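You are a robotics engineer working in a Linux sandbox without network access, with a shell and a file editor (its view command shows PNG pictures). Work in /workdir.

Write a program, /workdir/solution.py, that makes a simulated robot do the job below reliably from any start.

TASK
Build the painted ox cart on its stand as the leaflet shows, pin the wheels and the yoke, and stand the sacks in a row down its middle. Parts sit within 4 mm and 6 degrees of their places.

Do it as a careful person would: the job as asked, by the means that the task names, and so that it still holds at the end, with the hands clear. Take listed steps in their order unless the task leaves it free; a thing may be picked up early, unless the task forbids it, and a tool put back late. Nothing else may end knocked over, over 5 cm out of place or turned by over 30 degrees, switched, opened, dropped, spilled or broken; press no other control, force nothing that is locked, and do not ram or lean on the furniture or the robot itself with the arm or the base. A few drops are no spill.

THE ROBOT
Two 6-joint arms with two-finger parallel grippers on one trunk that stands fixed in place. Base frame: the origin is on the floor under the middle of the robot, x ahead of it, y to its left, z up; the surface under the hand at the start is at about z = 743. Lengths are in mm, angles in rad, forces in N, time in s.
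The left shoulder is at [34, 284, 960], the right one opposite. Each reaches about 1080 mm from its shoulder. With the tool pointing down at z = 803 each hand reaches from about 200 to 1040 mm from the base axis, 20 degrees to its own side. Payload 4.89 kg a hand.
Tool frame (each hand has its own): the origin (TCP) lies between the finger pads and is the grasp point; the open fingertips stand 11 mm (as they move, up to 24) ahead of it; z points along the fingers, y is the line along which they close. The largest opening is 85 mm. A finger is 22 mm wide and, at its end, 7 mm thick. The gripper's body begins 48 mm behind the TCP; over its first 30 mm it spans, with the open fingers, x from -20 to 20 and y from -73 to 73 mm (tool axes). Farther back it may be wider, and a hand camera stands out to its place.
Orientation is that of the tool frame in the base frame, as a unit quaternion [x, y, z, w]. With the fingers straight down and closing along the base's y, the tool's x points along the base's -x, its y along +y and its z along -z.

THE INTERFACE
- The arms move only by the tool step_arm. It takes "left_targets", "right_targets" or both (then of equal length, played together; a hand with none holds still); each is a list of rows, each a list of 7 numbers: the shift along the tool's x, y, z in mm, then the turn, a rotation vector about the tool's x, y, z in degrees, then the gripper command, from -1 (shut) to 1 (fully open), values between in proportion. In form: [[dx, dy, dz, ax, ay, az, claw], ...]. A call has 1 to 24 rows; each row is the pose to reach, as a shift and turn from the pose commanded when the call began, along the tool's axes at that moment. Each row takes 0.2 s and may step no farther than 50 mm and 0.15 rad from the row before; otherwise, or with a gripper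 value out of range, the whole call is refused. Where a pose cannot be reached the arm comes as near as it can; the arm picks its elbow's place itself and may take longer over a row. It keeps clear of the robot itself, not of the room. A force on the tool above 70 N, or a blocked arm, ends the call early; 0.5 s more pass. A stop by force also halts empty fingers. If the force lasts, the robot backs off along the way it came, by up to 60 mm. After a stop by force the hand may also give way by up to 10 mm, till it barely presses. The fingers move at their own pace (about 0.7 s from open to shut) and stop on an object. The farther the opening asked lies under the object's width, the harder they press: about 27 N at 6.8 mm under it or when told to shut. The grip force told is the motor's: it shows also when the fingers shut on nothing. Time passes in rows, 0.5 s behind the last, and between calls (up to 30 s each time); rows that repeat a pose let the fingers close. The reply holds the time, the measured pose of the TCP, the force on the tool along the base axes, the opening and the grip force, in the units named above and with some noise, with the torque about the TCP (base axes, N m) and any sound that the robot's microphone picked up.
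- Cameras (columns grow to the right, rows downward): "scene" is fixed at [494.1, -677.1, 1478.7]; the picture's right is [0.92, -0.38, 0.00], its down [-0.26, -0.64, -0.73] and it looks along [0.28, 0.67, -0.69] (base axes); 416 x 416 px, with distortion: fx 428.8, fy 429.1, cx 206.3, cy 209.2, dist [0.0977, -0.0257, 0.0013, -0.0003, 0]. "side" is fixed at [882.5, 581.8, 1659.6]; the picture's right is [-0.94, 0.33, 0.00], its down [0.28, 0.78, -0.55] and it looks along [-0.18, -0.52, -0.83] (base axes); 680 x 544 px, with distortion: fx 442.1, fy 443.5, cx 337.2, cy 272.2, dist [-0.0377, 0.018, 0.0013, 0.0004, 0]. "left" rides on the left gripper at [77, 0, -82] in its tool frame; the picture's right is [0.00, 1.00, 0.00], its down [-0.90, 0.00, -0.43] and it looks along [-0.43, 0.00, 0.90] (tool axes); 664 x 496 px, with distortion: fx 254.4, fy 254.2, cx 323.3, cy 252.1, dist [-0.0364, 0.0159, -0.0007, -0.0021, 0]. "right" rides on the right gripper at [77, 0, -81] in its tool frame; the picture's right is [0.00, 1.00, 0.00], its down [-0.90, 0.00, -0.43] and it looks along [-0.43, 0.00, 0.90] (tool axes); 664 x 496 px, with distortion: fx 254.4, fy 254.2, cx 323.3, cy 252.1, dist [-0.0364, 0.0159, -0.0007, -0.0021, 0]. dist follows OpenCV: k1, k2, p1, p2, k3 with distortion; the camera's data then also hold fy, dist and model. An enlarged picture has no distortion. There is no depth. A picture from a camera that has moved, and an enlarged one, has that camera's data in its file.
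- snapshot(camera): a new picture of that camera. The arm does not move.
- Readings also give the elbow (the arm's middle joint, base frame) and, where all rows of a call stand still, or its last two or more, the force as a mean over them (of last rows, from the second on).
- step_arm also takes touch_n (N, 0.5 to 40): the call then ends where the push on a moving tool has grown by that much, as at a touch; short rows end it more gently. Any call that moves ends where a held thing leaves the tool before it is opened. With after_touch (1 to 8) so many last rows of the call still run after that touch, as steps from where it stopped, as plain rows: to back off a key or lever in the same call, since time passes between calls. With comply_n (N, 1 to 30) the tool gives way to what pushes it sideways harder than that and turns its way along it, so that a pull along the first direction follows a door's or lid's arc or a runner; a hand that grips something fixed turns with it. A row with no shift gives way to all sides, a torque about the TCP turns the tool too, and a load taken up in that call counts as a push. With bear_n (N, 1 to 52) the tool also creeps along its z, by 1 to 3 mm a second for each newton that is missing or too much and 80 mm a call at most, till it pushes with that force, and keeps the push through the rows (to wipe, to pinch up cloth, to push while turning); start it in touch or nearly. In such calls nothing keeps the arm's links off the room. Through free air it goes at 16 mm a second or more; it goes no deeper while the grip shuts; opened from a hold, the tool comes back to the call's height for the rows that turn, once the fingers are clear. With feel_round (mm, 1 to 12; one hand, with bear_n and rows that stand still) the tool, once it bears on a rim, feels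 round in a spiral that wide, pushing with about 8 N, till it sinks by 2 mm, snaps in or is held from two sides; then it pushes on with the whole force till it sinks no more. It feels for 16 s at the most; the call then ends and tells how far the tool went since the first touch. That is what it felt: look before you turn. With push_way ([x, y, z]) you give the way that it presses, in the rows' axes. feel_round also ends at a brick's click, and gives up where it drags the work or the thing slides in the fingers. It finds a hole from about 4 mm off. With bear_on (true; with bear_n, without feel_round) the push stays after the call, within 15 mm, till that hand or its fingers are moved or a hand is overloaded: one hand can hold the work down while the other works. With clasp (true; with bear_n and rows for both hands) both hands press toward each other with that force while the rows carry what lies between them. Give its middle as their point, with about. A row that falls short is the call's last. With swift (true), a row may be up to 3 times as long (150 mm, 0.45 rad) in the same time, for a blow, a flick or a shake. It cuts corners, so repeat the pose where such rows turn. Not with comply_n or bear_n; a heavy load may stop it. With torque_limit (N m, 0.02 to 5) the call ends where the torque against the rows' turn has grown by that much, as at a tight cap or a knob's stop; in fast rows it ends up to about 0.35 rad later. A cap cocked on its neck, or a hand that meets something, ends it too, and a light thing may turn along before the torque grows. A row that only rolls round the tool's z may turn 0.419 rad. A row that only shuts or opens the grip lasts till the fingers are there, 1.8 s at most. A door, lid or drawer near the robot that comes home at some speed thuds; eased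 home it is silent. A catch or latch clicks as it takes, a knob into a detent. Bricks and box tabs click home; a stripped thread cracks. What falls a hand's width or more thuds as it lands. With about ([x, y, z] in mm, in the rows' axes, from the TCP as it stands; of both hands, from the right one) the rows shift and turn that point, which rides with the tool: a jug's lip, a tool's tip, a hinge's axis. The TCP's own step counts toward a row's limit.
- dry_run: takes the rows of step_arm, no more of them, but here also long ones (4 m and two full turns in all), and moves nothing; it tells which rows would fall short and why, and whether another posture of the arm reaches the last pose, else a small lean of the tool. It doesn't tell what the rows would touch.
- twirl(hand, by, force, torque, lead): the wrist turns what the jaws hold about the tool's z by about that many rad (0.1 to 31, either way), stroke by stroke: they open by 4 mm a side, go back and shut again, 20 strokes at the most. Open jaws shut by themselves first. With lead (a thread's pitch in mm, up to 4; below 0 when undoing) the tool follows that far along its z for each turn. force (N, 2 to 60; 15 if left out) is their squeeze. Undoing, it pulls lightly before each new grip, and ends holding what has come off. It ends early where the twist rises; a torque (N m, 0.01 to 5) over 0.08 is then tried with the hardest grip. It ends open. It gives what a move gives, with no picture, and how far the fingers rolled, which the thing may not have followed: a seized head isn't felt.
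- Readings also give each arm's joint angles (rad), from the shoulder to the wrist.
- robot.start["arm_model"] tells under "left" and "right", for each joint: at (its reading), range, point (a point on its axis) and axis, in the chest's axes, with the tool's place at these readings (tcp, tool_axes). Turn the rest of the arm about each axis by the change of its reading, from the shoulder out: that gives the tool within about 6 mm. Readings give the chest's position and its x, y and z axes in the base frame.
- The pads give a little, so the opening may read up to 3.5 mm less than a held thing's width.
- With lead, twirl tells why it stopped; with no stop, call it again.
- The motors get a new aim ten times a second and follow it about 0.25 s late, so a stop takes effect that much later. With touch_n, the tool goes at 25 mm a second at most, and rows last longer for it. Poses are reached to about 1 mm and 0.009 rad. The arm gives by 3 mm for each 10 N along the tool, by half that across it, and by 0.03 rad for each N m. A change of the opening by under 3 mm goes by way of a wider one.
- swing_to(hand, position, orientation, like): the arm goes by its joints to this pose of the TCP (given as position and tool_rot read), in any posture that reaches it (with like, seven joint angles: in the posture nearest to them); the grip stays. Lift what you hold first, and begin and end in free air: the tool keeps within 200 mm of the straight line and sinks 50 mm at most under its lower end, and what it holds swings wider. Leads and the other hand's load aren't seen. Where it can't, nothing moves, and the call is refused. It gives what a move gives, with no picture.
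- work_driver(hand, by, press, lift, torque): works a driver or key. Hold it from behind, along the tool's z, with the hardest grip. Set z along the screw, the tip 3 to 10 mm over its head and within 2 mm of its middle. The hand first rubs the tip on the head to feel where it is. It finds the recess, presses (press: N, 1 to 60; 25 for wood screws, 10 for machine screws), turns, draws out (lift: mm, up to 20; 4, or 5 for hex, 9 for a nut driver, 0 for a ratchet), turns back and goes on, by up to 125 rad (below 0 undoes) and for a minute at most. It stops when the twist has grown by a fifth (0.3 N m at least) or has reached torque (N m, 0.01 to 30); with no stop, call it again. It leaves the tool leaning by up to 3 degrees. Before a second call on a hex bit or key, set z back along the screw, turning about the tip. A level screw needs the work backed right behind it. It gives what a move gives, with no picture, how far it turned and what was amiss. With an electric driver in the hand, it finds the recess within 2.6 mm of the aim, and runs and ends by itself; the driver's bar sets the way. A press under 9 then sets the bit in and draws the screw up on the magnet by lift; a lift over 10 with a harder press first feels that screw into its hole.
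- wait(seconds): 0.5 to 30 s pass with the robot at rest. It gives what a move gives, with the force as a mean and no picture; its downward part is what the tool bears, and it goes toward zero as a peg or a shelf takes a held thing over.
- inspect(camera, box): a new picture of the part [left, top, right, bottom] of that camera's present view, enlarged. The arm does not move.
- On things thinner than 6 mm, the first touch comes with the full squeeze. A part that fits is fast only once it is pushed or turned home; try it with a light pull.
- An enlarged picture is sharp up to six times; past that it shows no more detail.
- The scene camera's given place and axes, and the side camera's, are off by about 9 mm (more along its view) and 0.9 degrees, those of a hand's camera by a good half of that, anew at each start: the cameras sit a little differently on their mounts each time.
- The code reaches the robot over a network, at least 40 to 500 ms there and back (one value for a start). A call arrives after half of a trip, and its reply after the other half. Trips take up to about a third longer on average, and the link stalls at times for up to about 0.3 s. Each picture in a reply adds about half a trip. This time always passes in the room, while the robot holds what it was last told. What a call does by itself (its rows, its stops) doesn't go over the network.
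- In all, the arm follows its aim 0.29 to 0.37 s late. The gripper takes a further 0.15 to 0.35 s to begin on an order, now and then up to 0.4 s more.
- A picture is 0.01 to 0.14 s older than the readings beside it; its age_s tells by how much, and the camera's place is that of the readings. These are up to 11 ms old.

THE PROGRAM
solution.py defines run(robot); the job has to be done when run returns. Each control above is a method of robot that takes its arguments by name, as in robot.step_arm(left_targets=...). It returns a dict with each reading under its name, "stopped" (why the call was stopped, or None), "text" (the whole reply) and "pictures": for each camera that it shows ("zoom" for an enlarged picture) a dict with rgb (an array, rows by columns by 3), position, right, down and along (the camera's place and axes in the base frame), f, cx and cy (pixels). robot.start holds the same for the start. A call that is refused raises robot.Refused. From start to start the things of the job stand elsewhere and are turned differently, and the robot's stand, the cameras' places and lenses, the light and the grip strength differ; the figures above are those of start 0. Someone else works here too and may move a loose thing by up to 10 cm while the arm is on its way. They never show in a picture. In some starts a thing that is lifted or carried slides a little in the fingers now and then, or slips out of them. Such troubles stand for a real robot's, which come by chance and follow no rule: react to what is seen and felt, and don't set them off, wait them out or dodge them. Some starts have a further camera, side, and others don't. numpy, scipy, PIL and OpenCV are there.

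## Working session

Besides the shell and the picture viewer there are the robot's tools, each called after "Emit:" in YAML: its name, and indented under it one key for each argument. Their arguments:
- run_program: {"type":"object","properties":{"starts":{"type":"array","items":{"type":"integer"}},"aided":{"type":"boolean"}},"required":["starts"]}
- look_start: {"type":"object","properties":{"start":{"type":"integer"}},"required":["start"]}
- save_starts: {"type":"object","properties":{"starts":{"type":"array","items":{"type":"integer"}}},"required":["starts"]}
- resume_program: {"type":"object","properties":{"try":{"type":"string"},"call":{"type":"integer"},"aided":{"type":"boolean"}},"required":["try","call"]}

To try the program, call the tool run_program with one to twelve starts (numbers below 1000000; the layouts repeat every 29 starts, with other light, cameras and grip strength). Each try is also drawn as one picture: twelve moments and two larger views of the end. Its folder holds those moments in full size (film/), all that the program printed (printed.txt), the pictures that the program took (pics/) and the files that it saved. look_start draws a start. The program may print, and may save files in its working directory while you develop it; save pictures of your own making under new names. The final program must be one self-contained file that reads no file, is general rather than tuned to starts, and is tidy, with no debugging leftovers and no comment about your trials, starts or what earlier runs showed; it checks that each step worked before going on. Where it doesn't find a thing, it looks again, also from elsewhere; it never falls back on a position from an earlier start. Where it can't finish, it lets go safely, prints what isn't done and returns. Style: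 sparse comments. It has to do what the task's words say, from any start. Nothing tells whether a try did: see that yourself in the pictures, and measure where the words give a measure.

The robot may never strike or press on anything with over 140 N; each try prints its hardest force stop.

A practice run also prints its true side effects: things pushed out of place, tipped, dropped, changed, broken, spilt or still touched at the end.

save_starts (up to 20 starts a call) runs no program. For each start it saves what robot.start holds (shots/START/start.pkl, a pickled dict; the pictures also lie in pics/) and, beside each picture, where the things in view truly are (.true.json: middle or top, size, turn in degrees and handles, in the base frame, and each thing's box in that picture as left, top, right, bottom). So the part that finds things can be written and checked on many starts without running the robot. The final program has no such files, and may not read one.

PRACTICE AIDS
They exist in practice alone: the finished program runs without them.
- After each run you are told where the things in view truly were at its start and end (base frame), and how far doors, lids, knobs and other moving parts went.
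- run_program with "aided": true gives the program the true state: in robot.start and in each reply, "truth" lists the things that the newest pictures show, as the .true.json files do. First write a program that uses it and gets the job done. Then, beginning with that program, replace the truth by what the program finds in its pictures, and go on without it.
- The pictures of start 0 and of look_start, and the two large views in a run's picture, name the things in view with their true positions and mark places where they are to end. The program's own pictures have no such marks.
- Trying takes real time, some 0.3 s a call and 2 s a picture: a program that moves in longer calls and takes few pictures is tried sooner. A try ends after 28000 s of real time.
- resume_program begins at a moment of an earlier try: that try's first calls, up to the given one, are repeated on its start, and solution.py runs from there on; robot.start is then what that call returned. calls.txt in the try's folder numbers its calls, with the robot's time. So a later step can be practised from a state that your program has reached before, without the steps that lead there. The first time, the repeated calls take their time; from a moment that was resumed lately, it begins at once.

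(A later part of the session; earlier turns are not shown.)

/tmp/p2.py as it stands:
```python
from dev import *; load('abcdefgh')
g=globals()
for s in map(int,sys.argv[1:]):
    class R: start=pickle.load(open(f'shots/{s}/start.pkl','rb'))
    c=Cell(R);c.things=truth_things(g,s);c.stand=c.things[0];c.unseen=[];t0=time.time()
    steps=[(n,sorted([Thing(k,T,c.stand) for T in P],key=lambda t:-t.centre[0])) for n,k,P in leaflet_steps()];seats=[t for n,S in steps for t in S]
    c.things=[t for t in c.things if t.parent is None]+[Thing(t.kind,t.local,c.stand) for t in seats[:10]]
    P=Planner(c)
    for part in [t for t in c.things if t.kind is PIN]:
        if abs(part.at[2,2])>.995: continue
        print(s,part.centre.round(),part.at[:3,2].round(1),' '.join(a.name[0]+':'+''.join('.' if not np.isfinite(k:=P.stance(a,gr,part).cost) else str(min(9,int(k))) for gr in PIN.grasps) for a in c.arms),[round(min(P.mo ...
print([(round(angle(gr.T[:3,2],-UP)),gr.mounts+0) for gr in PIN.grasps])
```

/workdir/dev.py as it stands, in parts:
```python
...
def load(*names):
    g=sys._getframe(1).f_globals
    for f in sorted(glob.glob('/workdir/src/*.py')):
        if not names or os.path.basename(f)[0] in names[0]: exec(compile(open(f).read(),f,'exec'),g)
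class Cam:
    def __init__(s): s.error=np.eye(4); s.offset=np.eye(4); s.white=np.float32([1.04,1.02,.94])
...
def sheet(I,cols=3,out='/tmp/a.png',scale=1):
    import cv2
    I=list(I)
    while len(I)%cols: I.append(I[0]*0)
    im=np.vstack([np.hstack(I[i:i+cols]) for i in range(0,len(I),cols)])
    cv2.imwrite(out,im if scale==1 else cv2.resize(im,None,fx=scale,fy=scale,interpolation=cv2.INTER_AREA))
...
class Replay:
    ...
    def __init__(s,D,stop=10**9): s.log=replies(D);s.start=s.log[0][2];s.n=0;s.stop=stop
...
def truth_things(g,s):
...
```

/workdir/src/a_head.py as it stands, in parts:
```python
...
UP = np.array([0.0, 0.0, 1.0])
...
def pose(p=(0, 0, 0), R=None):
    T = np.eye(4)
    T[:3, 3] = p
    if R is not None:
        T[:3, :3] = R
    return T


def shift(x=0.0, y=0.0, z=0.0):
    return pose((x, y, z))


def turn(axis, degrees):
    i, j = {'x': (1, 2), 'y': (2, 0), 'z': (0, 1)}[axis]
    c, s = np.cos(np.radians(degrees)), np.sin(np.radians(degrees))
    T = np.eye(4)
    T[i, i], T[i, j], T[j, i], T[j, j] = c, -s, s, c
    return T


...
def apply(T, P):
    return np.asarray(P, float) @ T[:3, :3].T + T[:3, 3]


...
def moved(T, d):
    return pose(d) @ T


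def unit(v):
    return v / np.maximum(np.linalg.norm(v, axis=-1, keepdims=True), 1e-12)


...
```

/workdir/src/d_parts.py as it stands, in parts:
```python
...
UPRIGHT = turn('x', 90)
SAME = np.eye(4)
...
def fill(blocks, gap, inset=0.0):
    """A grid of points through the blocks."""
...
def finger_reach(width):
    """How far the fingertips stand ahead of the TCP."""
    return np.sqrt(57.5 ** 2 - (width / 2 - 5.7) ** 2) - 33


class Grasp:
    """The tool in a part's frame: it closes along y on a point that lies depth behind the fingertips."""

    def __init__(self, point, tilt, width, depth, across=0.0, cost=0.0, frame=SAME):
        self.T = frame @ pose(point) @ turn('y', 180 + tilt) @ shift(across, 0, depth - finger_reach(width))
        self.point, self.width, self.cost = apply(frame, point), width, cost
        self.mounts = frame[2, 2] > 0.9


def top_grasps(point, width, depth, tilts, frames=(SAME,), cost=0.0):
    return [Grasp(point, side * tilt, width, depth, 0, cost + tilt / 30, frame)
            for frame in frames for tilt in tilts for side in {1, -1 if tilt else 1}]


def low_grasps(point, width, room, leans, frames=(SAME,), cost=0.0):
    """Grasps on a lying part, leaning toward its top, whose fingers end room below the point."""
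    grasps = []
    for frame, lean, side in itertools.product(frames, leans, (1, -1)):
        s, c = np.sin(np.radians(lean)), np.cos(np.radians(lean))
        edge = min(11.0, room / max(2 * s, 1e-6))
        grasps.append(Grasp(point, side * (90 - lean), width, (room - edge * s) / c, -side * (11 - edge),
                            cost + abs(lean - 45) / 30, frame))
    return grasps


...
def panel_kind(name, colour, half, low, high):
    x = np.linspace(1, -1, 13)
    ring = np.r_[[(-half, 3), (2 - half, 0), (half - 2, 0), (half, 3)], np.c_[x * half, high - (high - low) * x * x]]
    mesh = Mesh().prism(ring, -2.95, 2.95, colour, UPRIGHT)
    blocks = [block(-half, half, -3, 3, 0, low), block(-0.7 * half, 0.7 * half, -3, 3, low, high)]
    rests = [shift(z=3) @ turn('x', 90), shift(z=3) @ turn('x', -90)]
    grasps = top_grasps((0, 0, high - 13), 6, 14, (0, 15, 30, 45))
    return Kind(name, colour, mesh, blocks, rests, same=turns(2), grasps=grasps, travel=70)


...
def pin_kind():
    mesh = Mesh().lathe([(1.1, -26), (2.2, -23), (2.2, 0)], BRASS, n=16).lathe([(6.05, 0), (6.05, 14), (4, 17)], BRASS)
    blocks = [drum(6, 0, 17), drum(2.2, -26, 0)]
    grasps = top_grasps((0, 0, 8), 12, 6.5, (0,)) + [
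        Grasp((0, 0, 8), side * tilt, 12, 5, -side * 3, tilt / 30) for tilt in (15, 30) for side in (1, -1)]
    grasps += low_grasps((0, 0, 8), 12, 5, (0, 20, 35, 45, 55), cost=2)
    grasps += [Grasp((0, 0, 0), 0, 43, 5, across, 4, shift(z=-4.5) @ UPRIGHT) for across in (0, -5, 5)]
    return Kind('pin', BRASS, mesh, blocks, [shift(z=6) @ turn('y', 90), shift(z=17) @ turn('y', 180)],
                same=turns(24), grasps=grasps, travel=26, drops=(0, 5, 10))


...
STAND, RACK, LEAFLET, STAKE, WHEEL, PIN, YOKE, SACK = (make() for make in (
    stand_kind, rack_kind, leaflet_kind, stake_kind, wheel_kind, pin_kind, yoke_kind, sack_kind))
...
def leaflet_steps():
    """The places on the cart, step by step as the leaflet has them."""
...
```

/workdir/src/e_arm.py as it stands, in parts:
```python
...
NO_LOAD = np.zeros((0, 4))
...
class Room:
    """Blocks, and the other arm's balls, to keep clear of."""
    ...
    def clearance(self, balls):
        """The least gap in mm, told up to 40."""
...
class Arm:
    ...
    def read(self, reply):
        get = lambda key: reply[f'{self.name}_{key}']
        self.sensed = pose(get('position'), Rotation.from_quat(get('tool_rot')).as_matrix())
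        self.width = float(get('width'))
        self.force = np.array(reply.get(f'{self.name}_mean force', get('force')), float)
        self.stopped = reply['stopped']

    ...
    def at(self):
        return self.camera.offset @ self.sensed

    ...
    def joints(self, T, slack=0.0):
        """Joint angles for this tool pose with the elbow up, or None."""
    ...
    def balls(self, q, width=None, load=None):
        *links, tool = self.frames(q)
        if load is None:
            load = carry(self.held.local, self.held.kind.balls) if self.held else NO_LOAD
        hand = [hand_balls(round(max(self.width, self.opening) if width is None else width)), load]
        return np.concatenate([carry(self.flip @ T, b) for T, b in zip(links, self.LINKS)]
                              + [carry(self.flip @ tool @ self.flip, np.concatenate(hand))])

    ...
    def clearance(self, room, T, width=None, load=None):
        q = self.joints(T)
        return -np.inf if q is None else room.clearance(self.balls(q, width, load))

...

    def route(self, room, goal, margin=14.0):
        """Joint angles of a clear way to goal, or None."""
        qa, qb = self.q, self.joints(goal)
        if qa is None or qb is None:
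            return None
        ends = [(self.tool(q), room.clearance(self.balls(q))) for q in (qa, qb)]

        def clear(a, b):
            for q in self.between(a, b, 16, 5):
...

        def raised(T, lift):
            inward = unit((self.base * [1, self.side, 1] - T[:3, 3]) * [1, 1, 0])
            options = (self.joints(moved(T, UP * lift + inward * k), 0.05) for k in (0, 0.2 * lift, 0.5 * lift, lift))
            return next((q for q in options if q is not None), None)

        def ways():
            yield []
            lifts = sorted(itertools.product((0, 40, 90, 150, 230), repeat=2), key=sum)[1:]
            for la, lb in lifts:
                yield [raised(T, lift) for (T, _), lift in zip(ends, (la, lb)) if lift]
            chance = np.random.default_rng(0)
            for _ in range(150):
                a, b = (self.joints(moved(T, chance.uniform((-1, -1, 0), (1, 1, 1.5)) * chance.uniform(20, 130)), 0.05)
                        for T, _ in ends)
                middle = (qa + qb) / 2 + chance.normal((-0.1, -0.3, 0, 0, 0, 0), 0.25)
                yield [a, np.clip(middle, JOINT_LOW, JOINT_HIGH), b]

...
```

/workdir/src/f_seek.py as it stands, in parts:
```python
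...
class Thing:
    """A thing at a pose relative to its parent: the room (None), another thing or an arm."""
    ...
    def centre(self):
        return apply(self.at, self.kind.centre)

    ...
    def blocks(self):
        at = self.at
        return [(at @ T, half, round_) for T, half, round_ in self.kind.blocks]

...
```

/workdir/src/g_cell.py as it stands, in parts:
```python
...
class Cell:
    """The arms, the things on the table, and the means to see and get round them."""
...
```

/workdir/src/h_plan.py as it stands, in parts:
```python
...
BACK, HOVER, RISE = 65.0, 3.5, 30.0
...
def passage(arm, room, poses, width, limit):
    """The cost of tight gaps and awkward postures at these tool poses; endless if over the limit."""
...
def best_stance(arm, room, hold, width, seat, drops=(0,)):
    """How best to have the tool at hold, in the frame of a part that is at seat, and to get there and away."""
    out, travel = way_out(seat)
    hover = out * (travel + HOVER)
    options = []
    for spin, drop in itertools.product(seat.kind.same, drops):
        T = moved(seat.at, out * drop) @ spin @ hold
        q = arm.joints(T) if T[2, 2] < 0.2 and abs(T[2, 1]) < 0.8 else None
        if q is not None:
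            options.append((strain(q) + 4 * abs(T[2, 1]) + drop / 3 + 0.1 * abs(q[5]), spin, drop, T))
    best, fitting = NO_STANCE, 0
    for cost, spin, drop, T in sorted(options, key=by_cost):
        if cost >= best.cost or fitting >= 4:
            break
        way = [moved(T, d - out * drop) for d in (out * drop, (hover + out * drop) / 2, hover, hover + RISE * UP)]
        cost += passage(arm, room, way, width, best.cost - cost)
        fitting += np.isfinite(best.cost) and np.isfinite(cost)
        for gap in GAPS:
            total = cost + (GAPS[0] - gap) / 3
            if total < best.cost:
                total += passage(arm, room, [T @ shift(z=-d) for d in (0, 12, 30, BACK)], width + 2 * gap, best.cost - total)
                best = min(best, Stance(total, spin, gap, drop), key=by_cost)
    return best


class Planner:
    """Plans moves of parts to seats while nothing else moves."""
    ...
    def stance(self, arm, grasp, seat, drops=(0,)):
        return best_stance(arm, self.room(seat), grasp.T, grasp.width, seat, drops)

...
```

```bash
cd /workdir && python3 - <<'E'
p='src/d_parts.py';s=open(p).read()
s=s.replace("""    grasps = top_grasps((0, 0, high - 13), 6, 14, (0, 15, 30, 45))
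""","""    grasps = top_grasps((0, 0, high - 13), 6, 14, (0, 15, 30)) + [
        Grasp((-side * aside, 0, high - 11), side * tilt, 6, 12, 0, tilt / 30)
        for tilt, aside in ((45, 11), (54, 19)) for side in (1, -1)]
""")
s=s.replace("""    grasps += [Grasp((0, 0, 0), 0, 43, 5, across, 4, shift(z=-4.5) @ UPRIGHT) for across in (0, -5, 5)]
""","""    grasps += low_grasps((0, 0, -8), 12, 5, (20, 35, 45, 55), [turn('x', 180)], 2)
    grasps += low_grasps((0, 0, 0), 43, 5, (0, 20, 35, 50), [shift(z=-4.5) @ UPRIGHT], 4)
""")
open(p,'w').write(s)
p='src/e_arm.py';s=open(p).read()
old=s[s.index("        def raised(T, lift):"):s.index("        def ways():")]
s=s.replace(old,"")
s=s.replace("yield [raised(T, lift) for (T, _), lift in zip(ends, (la, lb)) if lift]","yield [self.joints(self.raised(T, lift), 0.05) for (T, _), lift in zip(ends, (la, lb)) if lift]")
s=s.replace("""    def route(self, room""","""    def raised(self, T, lift):
        \"\"\"The pose lifted, and drawn toward the shoulder as far as its reach needs.\"\"\"
        inward = unit((self.base * [1, self.side, 1] - T[:3, 3]) * [1, 1, 0])
        options = [moved(T, lift * (UP + k * inward)) for k in (0, 0.25, 0.5, 1)]
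        return next((T for T in options if self.joints(T) is not None), options[-1])

    def route(self, room""")
open(p,'w').write(s)
p='src/h_plan.py';s=open(p).read()
s=s.replace("""        way = [moved(T, d - out * drop) for d in (out * drop, (hover + out * drop) / 2, hover, hover + RISE * UP)]
        cost += passage(arm, room, way, width, best.cost - cost)
""","""        way = [moved(T, k * (hover - out * drop)) for k in (0, 0.5, 1)]
        cost += passage(arm, room, way + [arm.raised(way[-1], RISE)], width, best.cost - cost)
""")
open(p,'w').write(s)
E
./py /tmp/p2.py 1 3 6 7 11 13 18 20 25 26 27 28 | sed 's/np.int64//g' | grep -E "99|\(0"
```

```text
1 [956.  35. 749.] [ 0.5 -0.8  0. ] l:............................... r:............................... [99, 99, 99]
3 [834. 103. 749.] [1.  0.1 0. ] l:.............35....35..11111222 r:.............34................ [99, 99, 99]
3 [924. 192. 749.] [0.1 1.  0. ] l:.......................1.1.1.44 r:............................... [99, 99, 99]
6 [710. 499. 749.] [0.8 0.5 0. ] l:......1...1..13..31133211111111 r:............................... [8, 7, 6]
6 [731. 239. 749.] [ 1.  -0.3  0. ] l:.......................4.2.3... r:............................... [99, 99, 99]
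7 [885. 193. 749.] [ 1.  -0.3  0. ] l:.......................1.1.1222 r:............................... [99, 99, 99]
11 [878. 184. 749.] [-1.  -0.2  0. ] l:........................1.1.... r:............................... [99, 99, 99]
13 [838. 151. 749.] [-1.  -0.2  0. ] l:.....................34.1.2.1.. r:............................... [99, 99, 99]
13 [904. 142. 749.] [-0.9 -0.4  0. ] l:......................3.1.12144 r:............................... [99, 99, 99]
18 [ 576. -126.  749.] [ 1.  -0.3  0. ] l:.......12....1212..122211111111 r:.......12....1212..122211111111 [99, 99, 8]
18 [599.  14. 749.] [0.1 1.  0. ] l:.....11..11.122..12212211111111 r:.....21..11..22..21122211111111 [7, 7, 5]
20 [655. 180. 749.] [-0.1 -1.   0. ] l:.......11....11.1..11.2........ r:......................211111111 [99, 99, 99]
20 [914. 150. 749.] [1. 0. 0.] l:.......................2.1.1.33 r:............................... [99, 99, 99]
25 [829.  94. 749.] [ 1.  -0.1  0. ] l:.......................1.1.1.44 r:............................... [99, 99, 99]
26 [ 552. -115.  749.] [0.9 0.4 0. ] l:.......11....1112..122211111111 r:.......1.....1.1...1..211111111 [99, 99, 8]
27 [916. 194. 749.] [-0.5  0.9  0. ] l:............................... r:............................... [99, 99, 99]
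28 [ 933. -103.  749.] [ 0.6 -0.8  0. ] l:............................... r:............................... [99, 99, 99]
[(0, (1)), (15, (1)), (15, (1)), (30, (1)), (30, (1)), (45, (1)), (45, (1)), (135, (0)), (135, (0)), (55, (1)), (55, (1)), (35, (1)), (35, (1)), (125, (0)), (125, (0)), (145, (0)), (145, (0)), (70, (1)), (70, (1)), (110, (0)), (110, (0)), (90, (1)), (90, (1)), (90, (0)), (90, (0)), (90, (0)), (90, (0)), (90, (0)), (90, (0)), (90, (0)), (90, (0))]
```

```bash
cd /workdir && cat > /tmp/p5.py <<'E'
from dev import *; load('abcdefgh'); import cv2
g=globals();I=[]
for s in map(int,sys.argv[1:]):
    im=np.full((420,420,3),255,np.uint8);px=lambda P:np.c_[210-P[:,1]*.42,420-(P[:,0]-380)*.42-30].astype(np.int32)
    sc=lambda P:np.c_[210-(P[:,1]-cy)*.9,420-(P[:,0]-620)*.9].astype(np.int32)
    T=truth_things(g,s);cy=max([t for t in T if t.kind is PIN],key=lambda t:t.centre[0]).centre[1]
    for t in T:
        for b in t.blocks():
            cv2.polylines(im,[cv2.convexHull(sc(fill([b],5)))],True,(0,0,255) if t.kind is PIN else (90,90,90),1)
    cv2.putText(im,str(s),(4,16),0,.6,(0,0,0),2);I.append(im)
sheet(I,3)
E
./py /tmp/p5.py 1 27 28; ls shots/1/pics shots/27/pics shots/28/pics | grep png
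```

```text
000_left.png
000_right.png
000_scene.png
000_side.png
000_left.png
000_right.png
000_scene.png
000_side.png
000_left.png
000_right.png
000_scene.png
000_side.png
```

View /tmp/a.png

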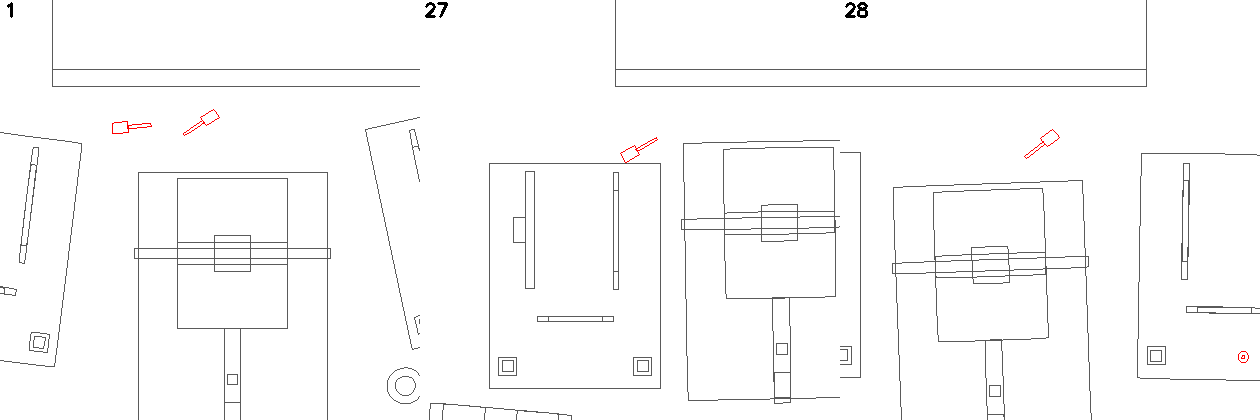

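```bash
cd /workdir && cat > /tmp/p6.py <<'E'
from dev import *; load('abcdefgh')
g=globals()
for s,hand in ((1,0),(27,0),(28,1)):
    class R: start=pickle.load(open(f'shots/{s}/start.pkl','rb'))
    c=Cell(R);c.things=truth_things(g,s);c.stand=c.things[0];c.unseen=[]
    if s==1: [t for t in c.things if t.kind is LEAFLET][0].local=shift(1007,8,743)@turn('z',2)
    seats=[Thing(k,T,c.stand) for n,k,P in leaflet_steps() for T in P]
    c.things=[t for t in c.things if t.parent is None]+seats[:10]
    pin=max([t for t in c.things if t.kind is PIN],key=lambda t:t.centre[0]);a=c.arms[hand];print(s,pin.centre,pin.at[:3,2])
    for gr in PIN.grasps:
        for sp in (SAME,turn('z',180)):
            T=pin.at@sp@gr.T
            if T[2,2]>-.3: continue
            if a.joints(T) is None: continue
            o=[]
            for d in (0,12,30,65):
                q=a.joints(T@shift(z=-d))
                if q is None: o.append('reach');continue
                B=a.balls(q,gr.width+4,NO_LOAD);k,n=min((Room(t.blocks()).clearance(B),t.kind.name) for t in c.things if t is not pin);o.append(f'{n} {k:.0f}')
            print('  w',gr.width,'z',T[:3,2],'cam',T[:3,0].round(1),o,a.joints(moved(T,UP*33)) is not None)
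E
./py /tmp/p6.py
```

```text
1 [956.08  35.1  749.  ] [ 0.54 -0.84  0.  ]
  w 12 z [ 0.39 -0.59 -0.71] cam [-0.4  0.6 -0.7] ['stand -2', 'stand -5', 'stand -10', 'wheel -6'] True
  w 12 z [ 0.39 -0.59 -0.71] cam [ 0.4 -0.6  0.7] ['stand -2', 'stand -5', 'stand -10', 'wheel -6'] True
  w 12 z [ 0.31 -0.48 -0.82] cam [-0.4  0.7 -0.6] ['stand -6', 'stand -8', 'stand -17', 'stake -10'] True
  w 12 z [ 0.31 -0.48 -0.82] cam [ 0.4 -0.7  0.6] ['stand -6', 'stand -8', 'stand -17', 'stake -10'] True
  w 12 z [ 0.45 -0.69 -0.57] cam [-0.3  0.5 -0.8] ['rack -2', 'rack -10', 'rack -21', 'rack -9'] True
  w 12 z [ 0.45 -0.69 -0.57] cam [ 0.3 -0.5  0.8] ['wheel 0', 'wheel -7', 'wheel -13', 'wheel 1'] True
  w 12 z [ 0.19 -0.29 -0.94] cam [-0.5  0.8 -0.3] ['stake -2', 'stand -9', 'stand -11', 'stake -11'] True
  w 12 z [ 0.19 -0.29 -0.94] cam [ 0.5 -0.8  0.3] ['stake -2', 'stand -9', 'stand -11', 'stake -11'] True
  w 43 z [ 0.64  0.42 -0.64] cam [0.5 0.4 0.8] ['stake -55', 'stake -56', 'stake -53', 'stake -55'] True
  w 43 z [ 0.48  0.31 -0.82] cam [0.7 0.4 0.6] ['gate -49', 'gate -46', 'gate -46', 'gate -31'] True
27 [915.5  194.26 749.  ] [-0.5   0.87  0.  ]
  w 12 z [ 0.43 -0.75 -0.5 ] cam [-0.3  0.4 -0.9] ['rack -25', 'rack -28', 'rack -37', 'rack -16'] True
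  w 12 z [ 0.43 -0.75 -0.5 ] cam [ 0.3 -0.4  0.9] ['rack -26', 'rack -20', 'rack -17', 'rack -3'] True
  w 12 z [ 0.35 -0.61 -0.71] cam [-0.4  0.6 -0.7] ['rack -22', 'rack -14', 'rack -10', 'rack 15'] True
  w 12 z [ 0.35 -0.61 -0.71] cam [ 0.4 -0.6  0.7] ['rack -12', 'rack -14', 'rack -10', 'rack 15'] True
  w 12 z [ 0.29 -0.5  -0.82] cam [-0.4  0.7 -0.6] ['rack -12', 'rack -13', 'rack -6', 'rack 22'] True
  w 12 z [ 0.29 -0.5  -0.82] cam [ 0.4 -0.7  0.6] ['rack -12', 'rack -13', 'rack -6', 'rack 22'] True
  w 12 z [ 0.41 -0.71 -0.57] cam [-0.3  0.5 -0.8] ['rack -39', 'rack -40', 'rack -30', 'rack -8'] True
  w 12 z [ 0.41 -0.71 -0.57] cam [ 0.3 -0.5  0.8] ['rack -14', 'rack -15', 'rack -14', 'rack 7'] True
  w 12 z [ 0.17 -0.3  -0.94] cam [-0.5  0.8 -0.3] ['rack -11', 'rack -12', 'rack -3', 'rack 30'] True
  w 12 z [ 0.17 -0.3  -0.94] cam [ 0.5 -0.8  0.3] ['rack -11', 'rack -12', 'rack -3', 'rack 30'] True
  w 12 z [ 0. -0. -1.] cam [-0.5  0.9 -0. ] ['rack -10', 'rack -10', 'rack -1', 'rack 34'] True
  w 12 z [-0.  0. -1.] cam [ 0.5 -0.9 -0. ] ['rack -10', 'rack -10', 'rack -1', 'stake 17'] True
  w 43 z [ 0.66  0.38 -0.64] cam [-0.6 -0.3 -0.8] ['stake -47', 'stake -41', 'stake -40', 'stake -37'] True
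  w 43 z [ 0.5   0.29 -0.82] cam [-0.7 -0.4 -0.6] ['wheel -17', 'wheel -20', 'wheel -25', 'wheel -29'] True
  w 43 z [ 0.3   0.17 -0.94] cam [-0.8 -0.5 -0.3] ['wheel -23', 'wheel -20', 'wheel -14', 'wheel -17'] True
  w 43 z [ 0.  0. -1.] cam [-0.9 -0.5 -0. ] ['rack -7', 'rack -8', 'rack -1', 'wheel 23'] True
  w 43 z [ 0.  0. -1.] cam [-0.9 -0.5 -0. ] ['rack -7', 'rack -8', 'rack -1', 'wheel 23'] True
28 [ 933.18 -103.1   749.  ] [ 0.63 -0.78  0.  ]
  w 12 z [ 0.44 -0.55 -0.71] cam [-0.4  0.5 -0.7] ['stake -52', 'stake -57', 'stake -49', 'side -45'] True
  w 12 z [ 0.44 -0.55 -0.71] cam [ 0.4 -0.5  0.7] ['stake -52', 'stake -57', 'stake -49', 'side -45'] True
  w 12 z [ 0.36 -0.45 -0.82] cam [-0.5  0.6 -0.6] ['gate -44', 'gate -44', 'gate -46', 'gate -44'] True
  w 12 z [ 0.36 -0.45 -0.82] cam [ 0.5 -0.6  0.6] ['gate -44', 'gate -44', 'gate -46', 'gate -44'] True
  w 12 z [ 0.52 -0.64 -0.57] cam [-0.4  0.4 -0.8] ['wheel -55', 'side -56', 'stake -58', 'gate -55'] True
  w 12 z [ 0.52 -0.64 -0.57] cam [ 0.4 -0.4  0.8] ['wheel -55', 'side -56', 'stake -58', 'gate -55'] True
  w 12 z [ 0.22 -0.27 -0.94] cam [-0.6  0.7 -0.3] ['stand -20', 'stand -32', 'stand -27', 'stake -30'] True
  w 12 z [ 0.22 -0.27 -0.94] cam [ 0.6 -0.7  0.3] ['stand -17', 'stand -17', 'stake -17', 'gate -21'] True
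  w 43 z [ 0.6   0.48 -0.64] cam [0.5 0.4 0.8] ['wheel -13', 'wheel -12', 'wheel -12', 'wheel -12'] True
  w 43 z [ 0.45  0.36 -0.82] cam [0.6 0.5 0.6] ['wheel -11', 'stand -13', 'stand -16', 'stand -15'] True
  w 43 z [ 0.27  0.22 -0.94] cam [0.7 0.6 0.3] ['stand -13', 'stand -18', 'stand -16', 'stand -16'] True
```

```bash
cd /workdir && python3 - <<'E'
p='src/d_parts.py';s=open(p).read()
s=s.replace("""    def __init__(self, point, tilt, width, depth, across=0.0, cost=0.0, frame=SAME):
        self.T = frame @ pose(point) @ turn('y', 180 + tilt) @ shift(across, 0, depth - finger_reach(width))
        self.point, self.width, self.cost = apply(frame, point), width, cost
        self.mounts = frame[2, 2] > 0.9
""","""    def __init__(self, point, tilt, width, depth, across=0.0, cost=0.0, frame=SAME, span=0.0):
        self.T = frame @ pose(point) @ turn('y', 180 + tilt) @ shift(across, 0, depth - finger_reach(width))
        self.point, self.width, self.span, self.cost = apply(frame, point), width, max(span, width), cost
        self.mounts = frame[2, 2] > 0.999
""")
s=s.replace("""def low_grasps(point, width, room, leans, frames=(SAME,), cost=0.0):""","""def low_grasps(point, width, room, leans, frames=(SAME,), cost=0.0, span=0.0):""")
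s=s.replace("cost + abs(lean - 45) / 30, frame))","cost + abs(lean - 45) / 30, frame, span))")
s=s.replace("""    grasps += low_grasps((0, 0, -8), 12, 5, (20, 35, 45, 55), [turn('x', 180)], 2)
    grasps += low_grasps((0, 0, 0), 43, 5, (0, 20, 35, 50), [shift(z=-4.5) @ UPRIGHT], 4)
""","""    askew = lambda z, *angles: [shift(z=z) @ turn('x', a) for a in angles]
    grasps += low_grasps((0, 0, 0), 12, 5, (20, 35, 45, 55), askew(8, 180), 2)
    grasps += low_grasps((0, 0, 0), 12, 5, (0, 20, 35, 50), askew(8, 20, -20, 160, -160), 4, 18)
    grasps += low_grasps((0, 0, 0), 12, 5, (0, 20, 35, 50), askew(8, 40, -40, 140, -140), 7, 32)
    grasps += low_grasps((0, 0, 0), 43, 5, (0, 20, 35, 50), askew(-4.5, 90), 5)
    grasps += low_grasps((0, 0, 0), 40, 5, (0, 20), askew(-4.5, 70, 110), 9, 43)
""")
open(p,'w').write(s)
p='src/h_plan.py';s=open(p).read()
s=s.replace("grasp.T, grasp.width, seat","grasp.T, grasp.span, seat")
open(p,'w').write(s)
E
cat > /tmp/p2.py <<'E'
from dev import *; load('abcdefgh')
g=globals();LF={1:(1007,8,2)}
for s in map(int,sys.argv[1:]):
  for stage in (0,8,10):
    class R: start=pickle.load(open(f'shots/{s}/start.pkl','rb'))
    c=Cell(R);c.things=truth_things(g,s);c.stand=c.things[0];c.unseen=[];t0=time.time()
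    if s in LF: [t for t in c.things if t.kind is LEAFLET][0].local=shift(*LF[s][:2],743)@turn('z',LF[s][2])
    seats=[Thing(k,T,c.stand) for n,k,P in leaflet_steps() for T in P]
    c.things=[t for t in c.things if t.parent is None or t.kind not in [k.kind for k in seats[:stage]]]+seats[:stage]
    P=Planner(c)
    for part in [t for t in c.things if t.kind is PIN and t.centre[0]>700]:
        if abs(part.at[2,2])>.995: continue
        o=sorted((round(gr.cost+P.stance(a,gr,part).cost,1),a.name[0],gr.width,gr.span,P.stance(a,gr,part).gap) for a in c.arms for gr in PIN.grasps)
        print(s,stage,part.centre.round(),[tuple(map(str,k)) for k in o[:2] if k[0]<99],round(time.time()-t0,1))
E
./py /tmp/p2.py 1 11 27 28 6 | tr -d "'"
```

```text
1 0 [945. 135. 749.] [(6.9, l, 12, 18, 6.0), (7.2, l, 12, 12, 6.0)] 0.6
1 0 [956.  35. 749.] [] 1.1
1 8 [945. 135. 749.] [(5.0, l, 12, 12, 6.0), (5.0, l, 12, 12, 6.0)] 0.6
1 8 [956.  35. 749.] [] 1.2
1 10 [945. 135. 749.] [(4.6, l, 12, 12, 6.0), (5.0, l, 12, 12, 6.0)] 0.7
1 10 [956.  35. 749.] [] 1.3
11 0 [878. 184. 749.] [(6.0, l, 12, 12, 6.0), (6.8, l, 43, 43, 6.0)] 0.7
11 8 [878. 184. 749.] [(6.0, l, 12, 12, 6.0), (6.8, l, 43, 43, 6.0)] 0.7
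11 10 [878. 184. 749.] [(6.9, l, 43, 43, 6.0), (7.1, l, 43, 43, 6.0)] 0.7
27 0 [916. 194. 749.] [(18.2, l, 40, 43, 3.5), (18.2, l, 40, 43, 3.5)] 0.6
27 8 [916. 194. 749.] [(15.3, l, 40, 43, 3.5), (18.1, l, 40, 43, 3.5)] 0.6
27 10 [916. 194. 749.] [(15.3, l, 40, 43, 3.5), (18.1, l, 40, 43, 3.5)] 0.7
28 0 [ 933. -103.  749.] [(9.7, r, 12, 32, 6.0), (12.0, r, 12, 32, 6.0)] 0.5
28 8 [ 933. -103.  749.] [(9.7, r, 12, 32, 6.0), (10.0, r, 12, 32, 6.0)] 0.6
28 10 [ 933. -103.  749.] [(9.1, r, 12, 32, 6.0), (9.7, r, 12, 32, 6.0)] 0.6
6 0 [710. 499. 749.] [(3.9, l, 12, 12, 6.0), (4.1, l, 12, 12, 6.0)] 0.8
6 0 [731. 239. 749.] [(12.6, l, 40, 43, 6.0), (12.6, l, 40, 43, 6.0)] 1.8
6 8 [710. 499. 749.] [(3.9, l, 12, 12, 6.0), (4.1, l, 12, 12, 6.0)] 0.8
6 8 [731. 239. 749.] [(7.9, l, 43, 43, 6.0), (9.3, l, 43, 43, 6.0)] 1.9
6 10 [710. 499. 749.] [(3.9, l, 12, 12, 6.0), (4.1, l, 12, 12, 6.0)] 0.7
6 10 [731. 239. 749.] [(7.9, l, 43, 43, 6.0), (9.3, l, 43, 43, 6.0)] 1.8
```

```bash
cd /workdir && cat > /tmp/p7.py <<'E'
from dev import *; load('abcdefgh')
g=globals();s=1
class R: start=pickle.load(open(f'shots/{s}/start.pkl','rb'))
c=Cell(R);c.things=truth_things(g,s);c.stand=c.things[0];c.unseen=[]
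[t for t in c.things if t.kind is LEAFLET][0].local=shift(1007,8,743)@turn('z',2)
seats=[Thing(k,T,c.stand) for n,k,P in leaflet_steps() for T in P]
c.things=[t for t in c.things if t.parent is None]+seats[:10]
pin=max([t for t in c.things if t.kind is PIN],key=lambda t:t.centre[0]);p=apply(pin.at,(0,0,8));a=c.arms[0]
rooms=[(t.kind.name,Room(t.blocks())) for t in c.things if t.kind is not PIN]
for az in range(70,140,7):
    m=f'{az:4d} '
    for lean in (25,30,35,40,45,50,55,60):
        best=(-99,'reach')
        for flip in (0,180):
            T=pose(p)@turn('z',az)@turn('y',180+lean)@turn('z',flip)@shift(z=-20)
            qs=[a.joints(T@shift(z=-d)) for d in (0,30,65)]
            if any(q is None for q in qs): continue
            best=max(best,min((r.clearance(a.balls(q,22,NO_LOAD)),n) for n,r in rooms for q in qs))
        m+=f'{best[1][:5]:>6s}{best[0]:4.0f}'
    print(m)
E
./py /tmp/p7.py
```

```text
  70  reach -99 reach -99 reach -99 reach -99 reach -99 reach -99 reach -99 reach -99
  77  reach -99 reach -99 reach -99 reach -99 reach -99 reach -99 reach -99 reach -99
  84  reach -99 reach -99 reach -99 reach -99 reach -99 reach -99 reach -99 reach -99
  91  reach -99 reach -99 reach -99 reach -99 leafl  14 leafl  11  rack   8  rack   3
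  98  reach -99 stand   1 stand   7 wheel  13 wheel  13  rack   8  rack  -2  rack -11
 105  stand -10 stand  -7 stand  -2 stand   6 wheel   7 wheel   7  rack  -2  rack -13
 112  stand -13 stand -14 stand  -8 wheel  -4 wheel  -3 wheel   1 wheel   1  rack -15
 119  stand -17 stand -19 stand -17 wheel -12 wheel -11 wheel  -8 wheel  -6  rack -26
 126  stand -17 stand -19 stand -17 stand -13 wheel -13 wheel -12 wheel -12  rack -33
 133  stand -17 stand -19 stand -18 stand -16 wheel -12 wheel -13  rack -13  rack -39
```

```bash
cd /workdir && python3 - <<'E'
p='src/d_parts.py';s=open(p).read()
s=s.replace("""    grasps += low_grasps((0, 0, 0), 12, 5, (0, 20, 35, 50), askew(8, 20, -20, 160, -160), 4, 18)
    grasps += low_grasps((0, 0, 0), 12, 5, (0, 20, 35, 50), askew(8, 40, -40, 140, -140), 7, 32)
""","""    for a, span in ((14, 16), (27, 22), (40, 32)):
        grasps += low_grasps((0, 0, 0), 12, 5, (0, 20, 35, 45), askew(8, a, -a, 180 - a, a - 180), 2 + a / 8, span)
""")
open(p,'w').write(s)
E
sed -i 's/    P=Planner(c)/    c.things=[t for t in c.things if not (t.kind is PIN and abs(t.centre[0]-945)<3)];P=Planner(c)/' /tmp/p2.py; ./py /tmp/p2.py 1 28 | tr -d "'"
```

```text
1 0 [956.  35. 749.] [] 0.7
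1 8 [956.  35. 749.] [] 0.7
1 10 [956.  35. 749.] [(9.9, l, 12, 22, 6.0)] 0.8
28 0 [ 933. -103.  749.] [(9.1, r, 12, 32, 6.0), (9.7, r, 12, 32, 6.0)] 0.7
28 8 [ 933. -103.  749.] [(9.0, r, 12, 32, 6.0), (9.7, r, 12, 32, 6.0)] 0.7
28 10 [ 933. -103.  749.] [(9.0, r, 12, 32, 6.0), (9.7, r, 12, 32, 6.0)] 0.7
```

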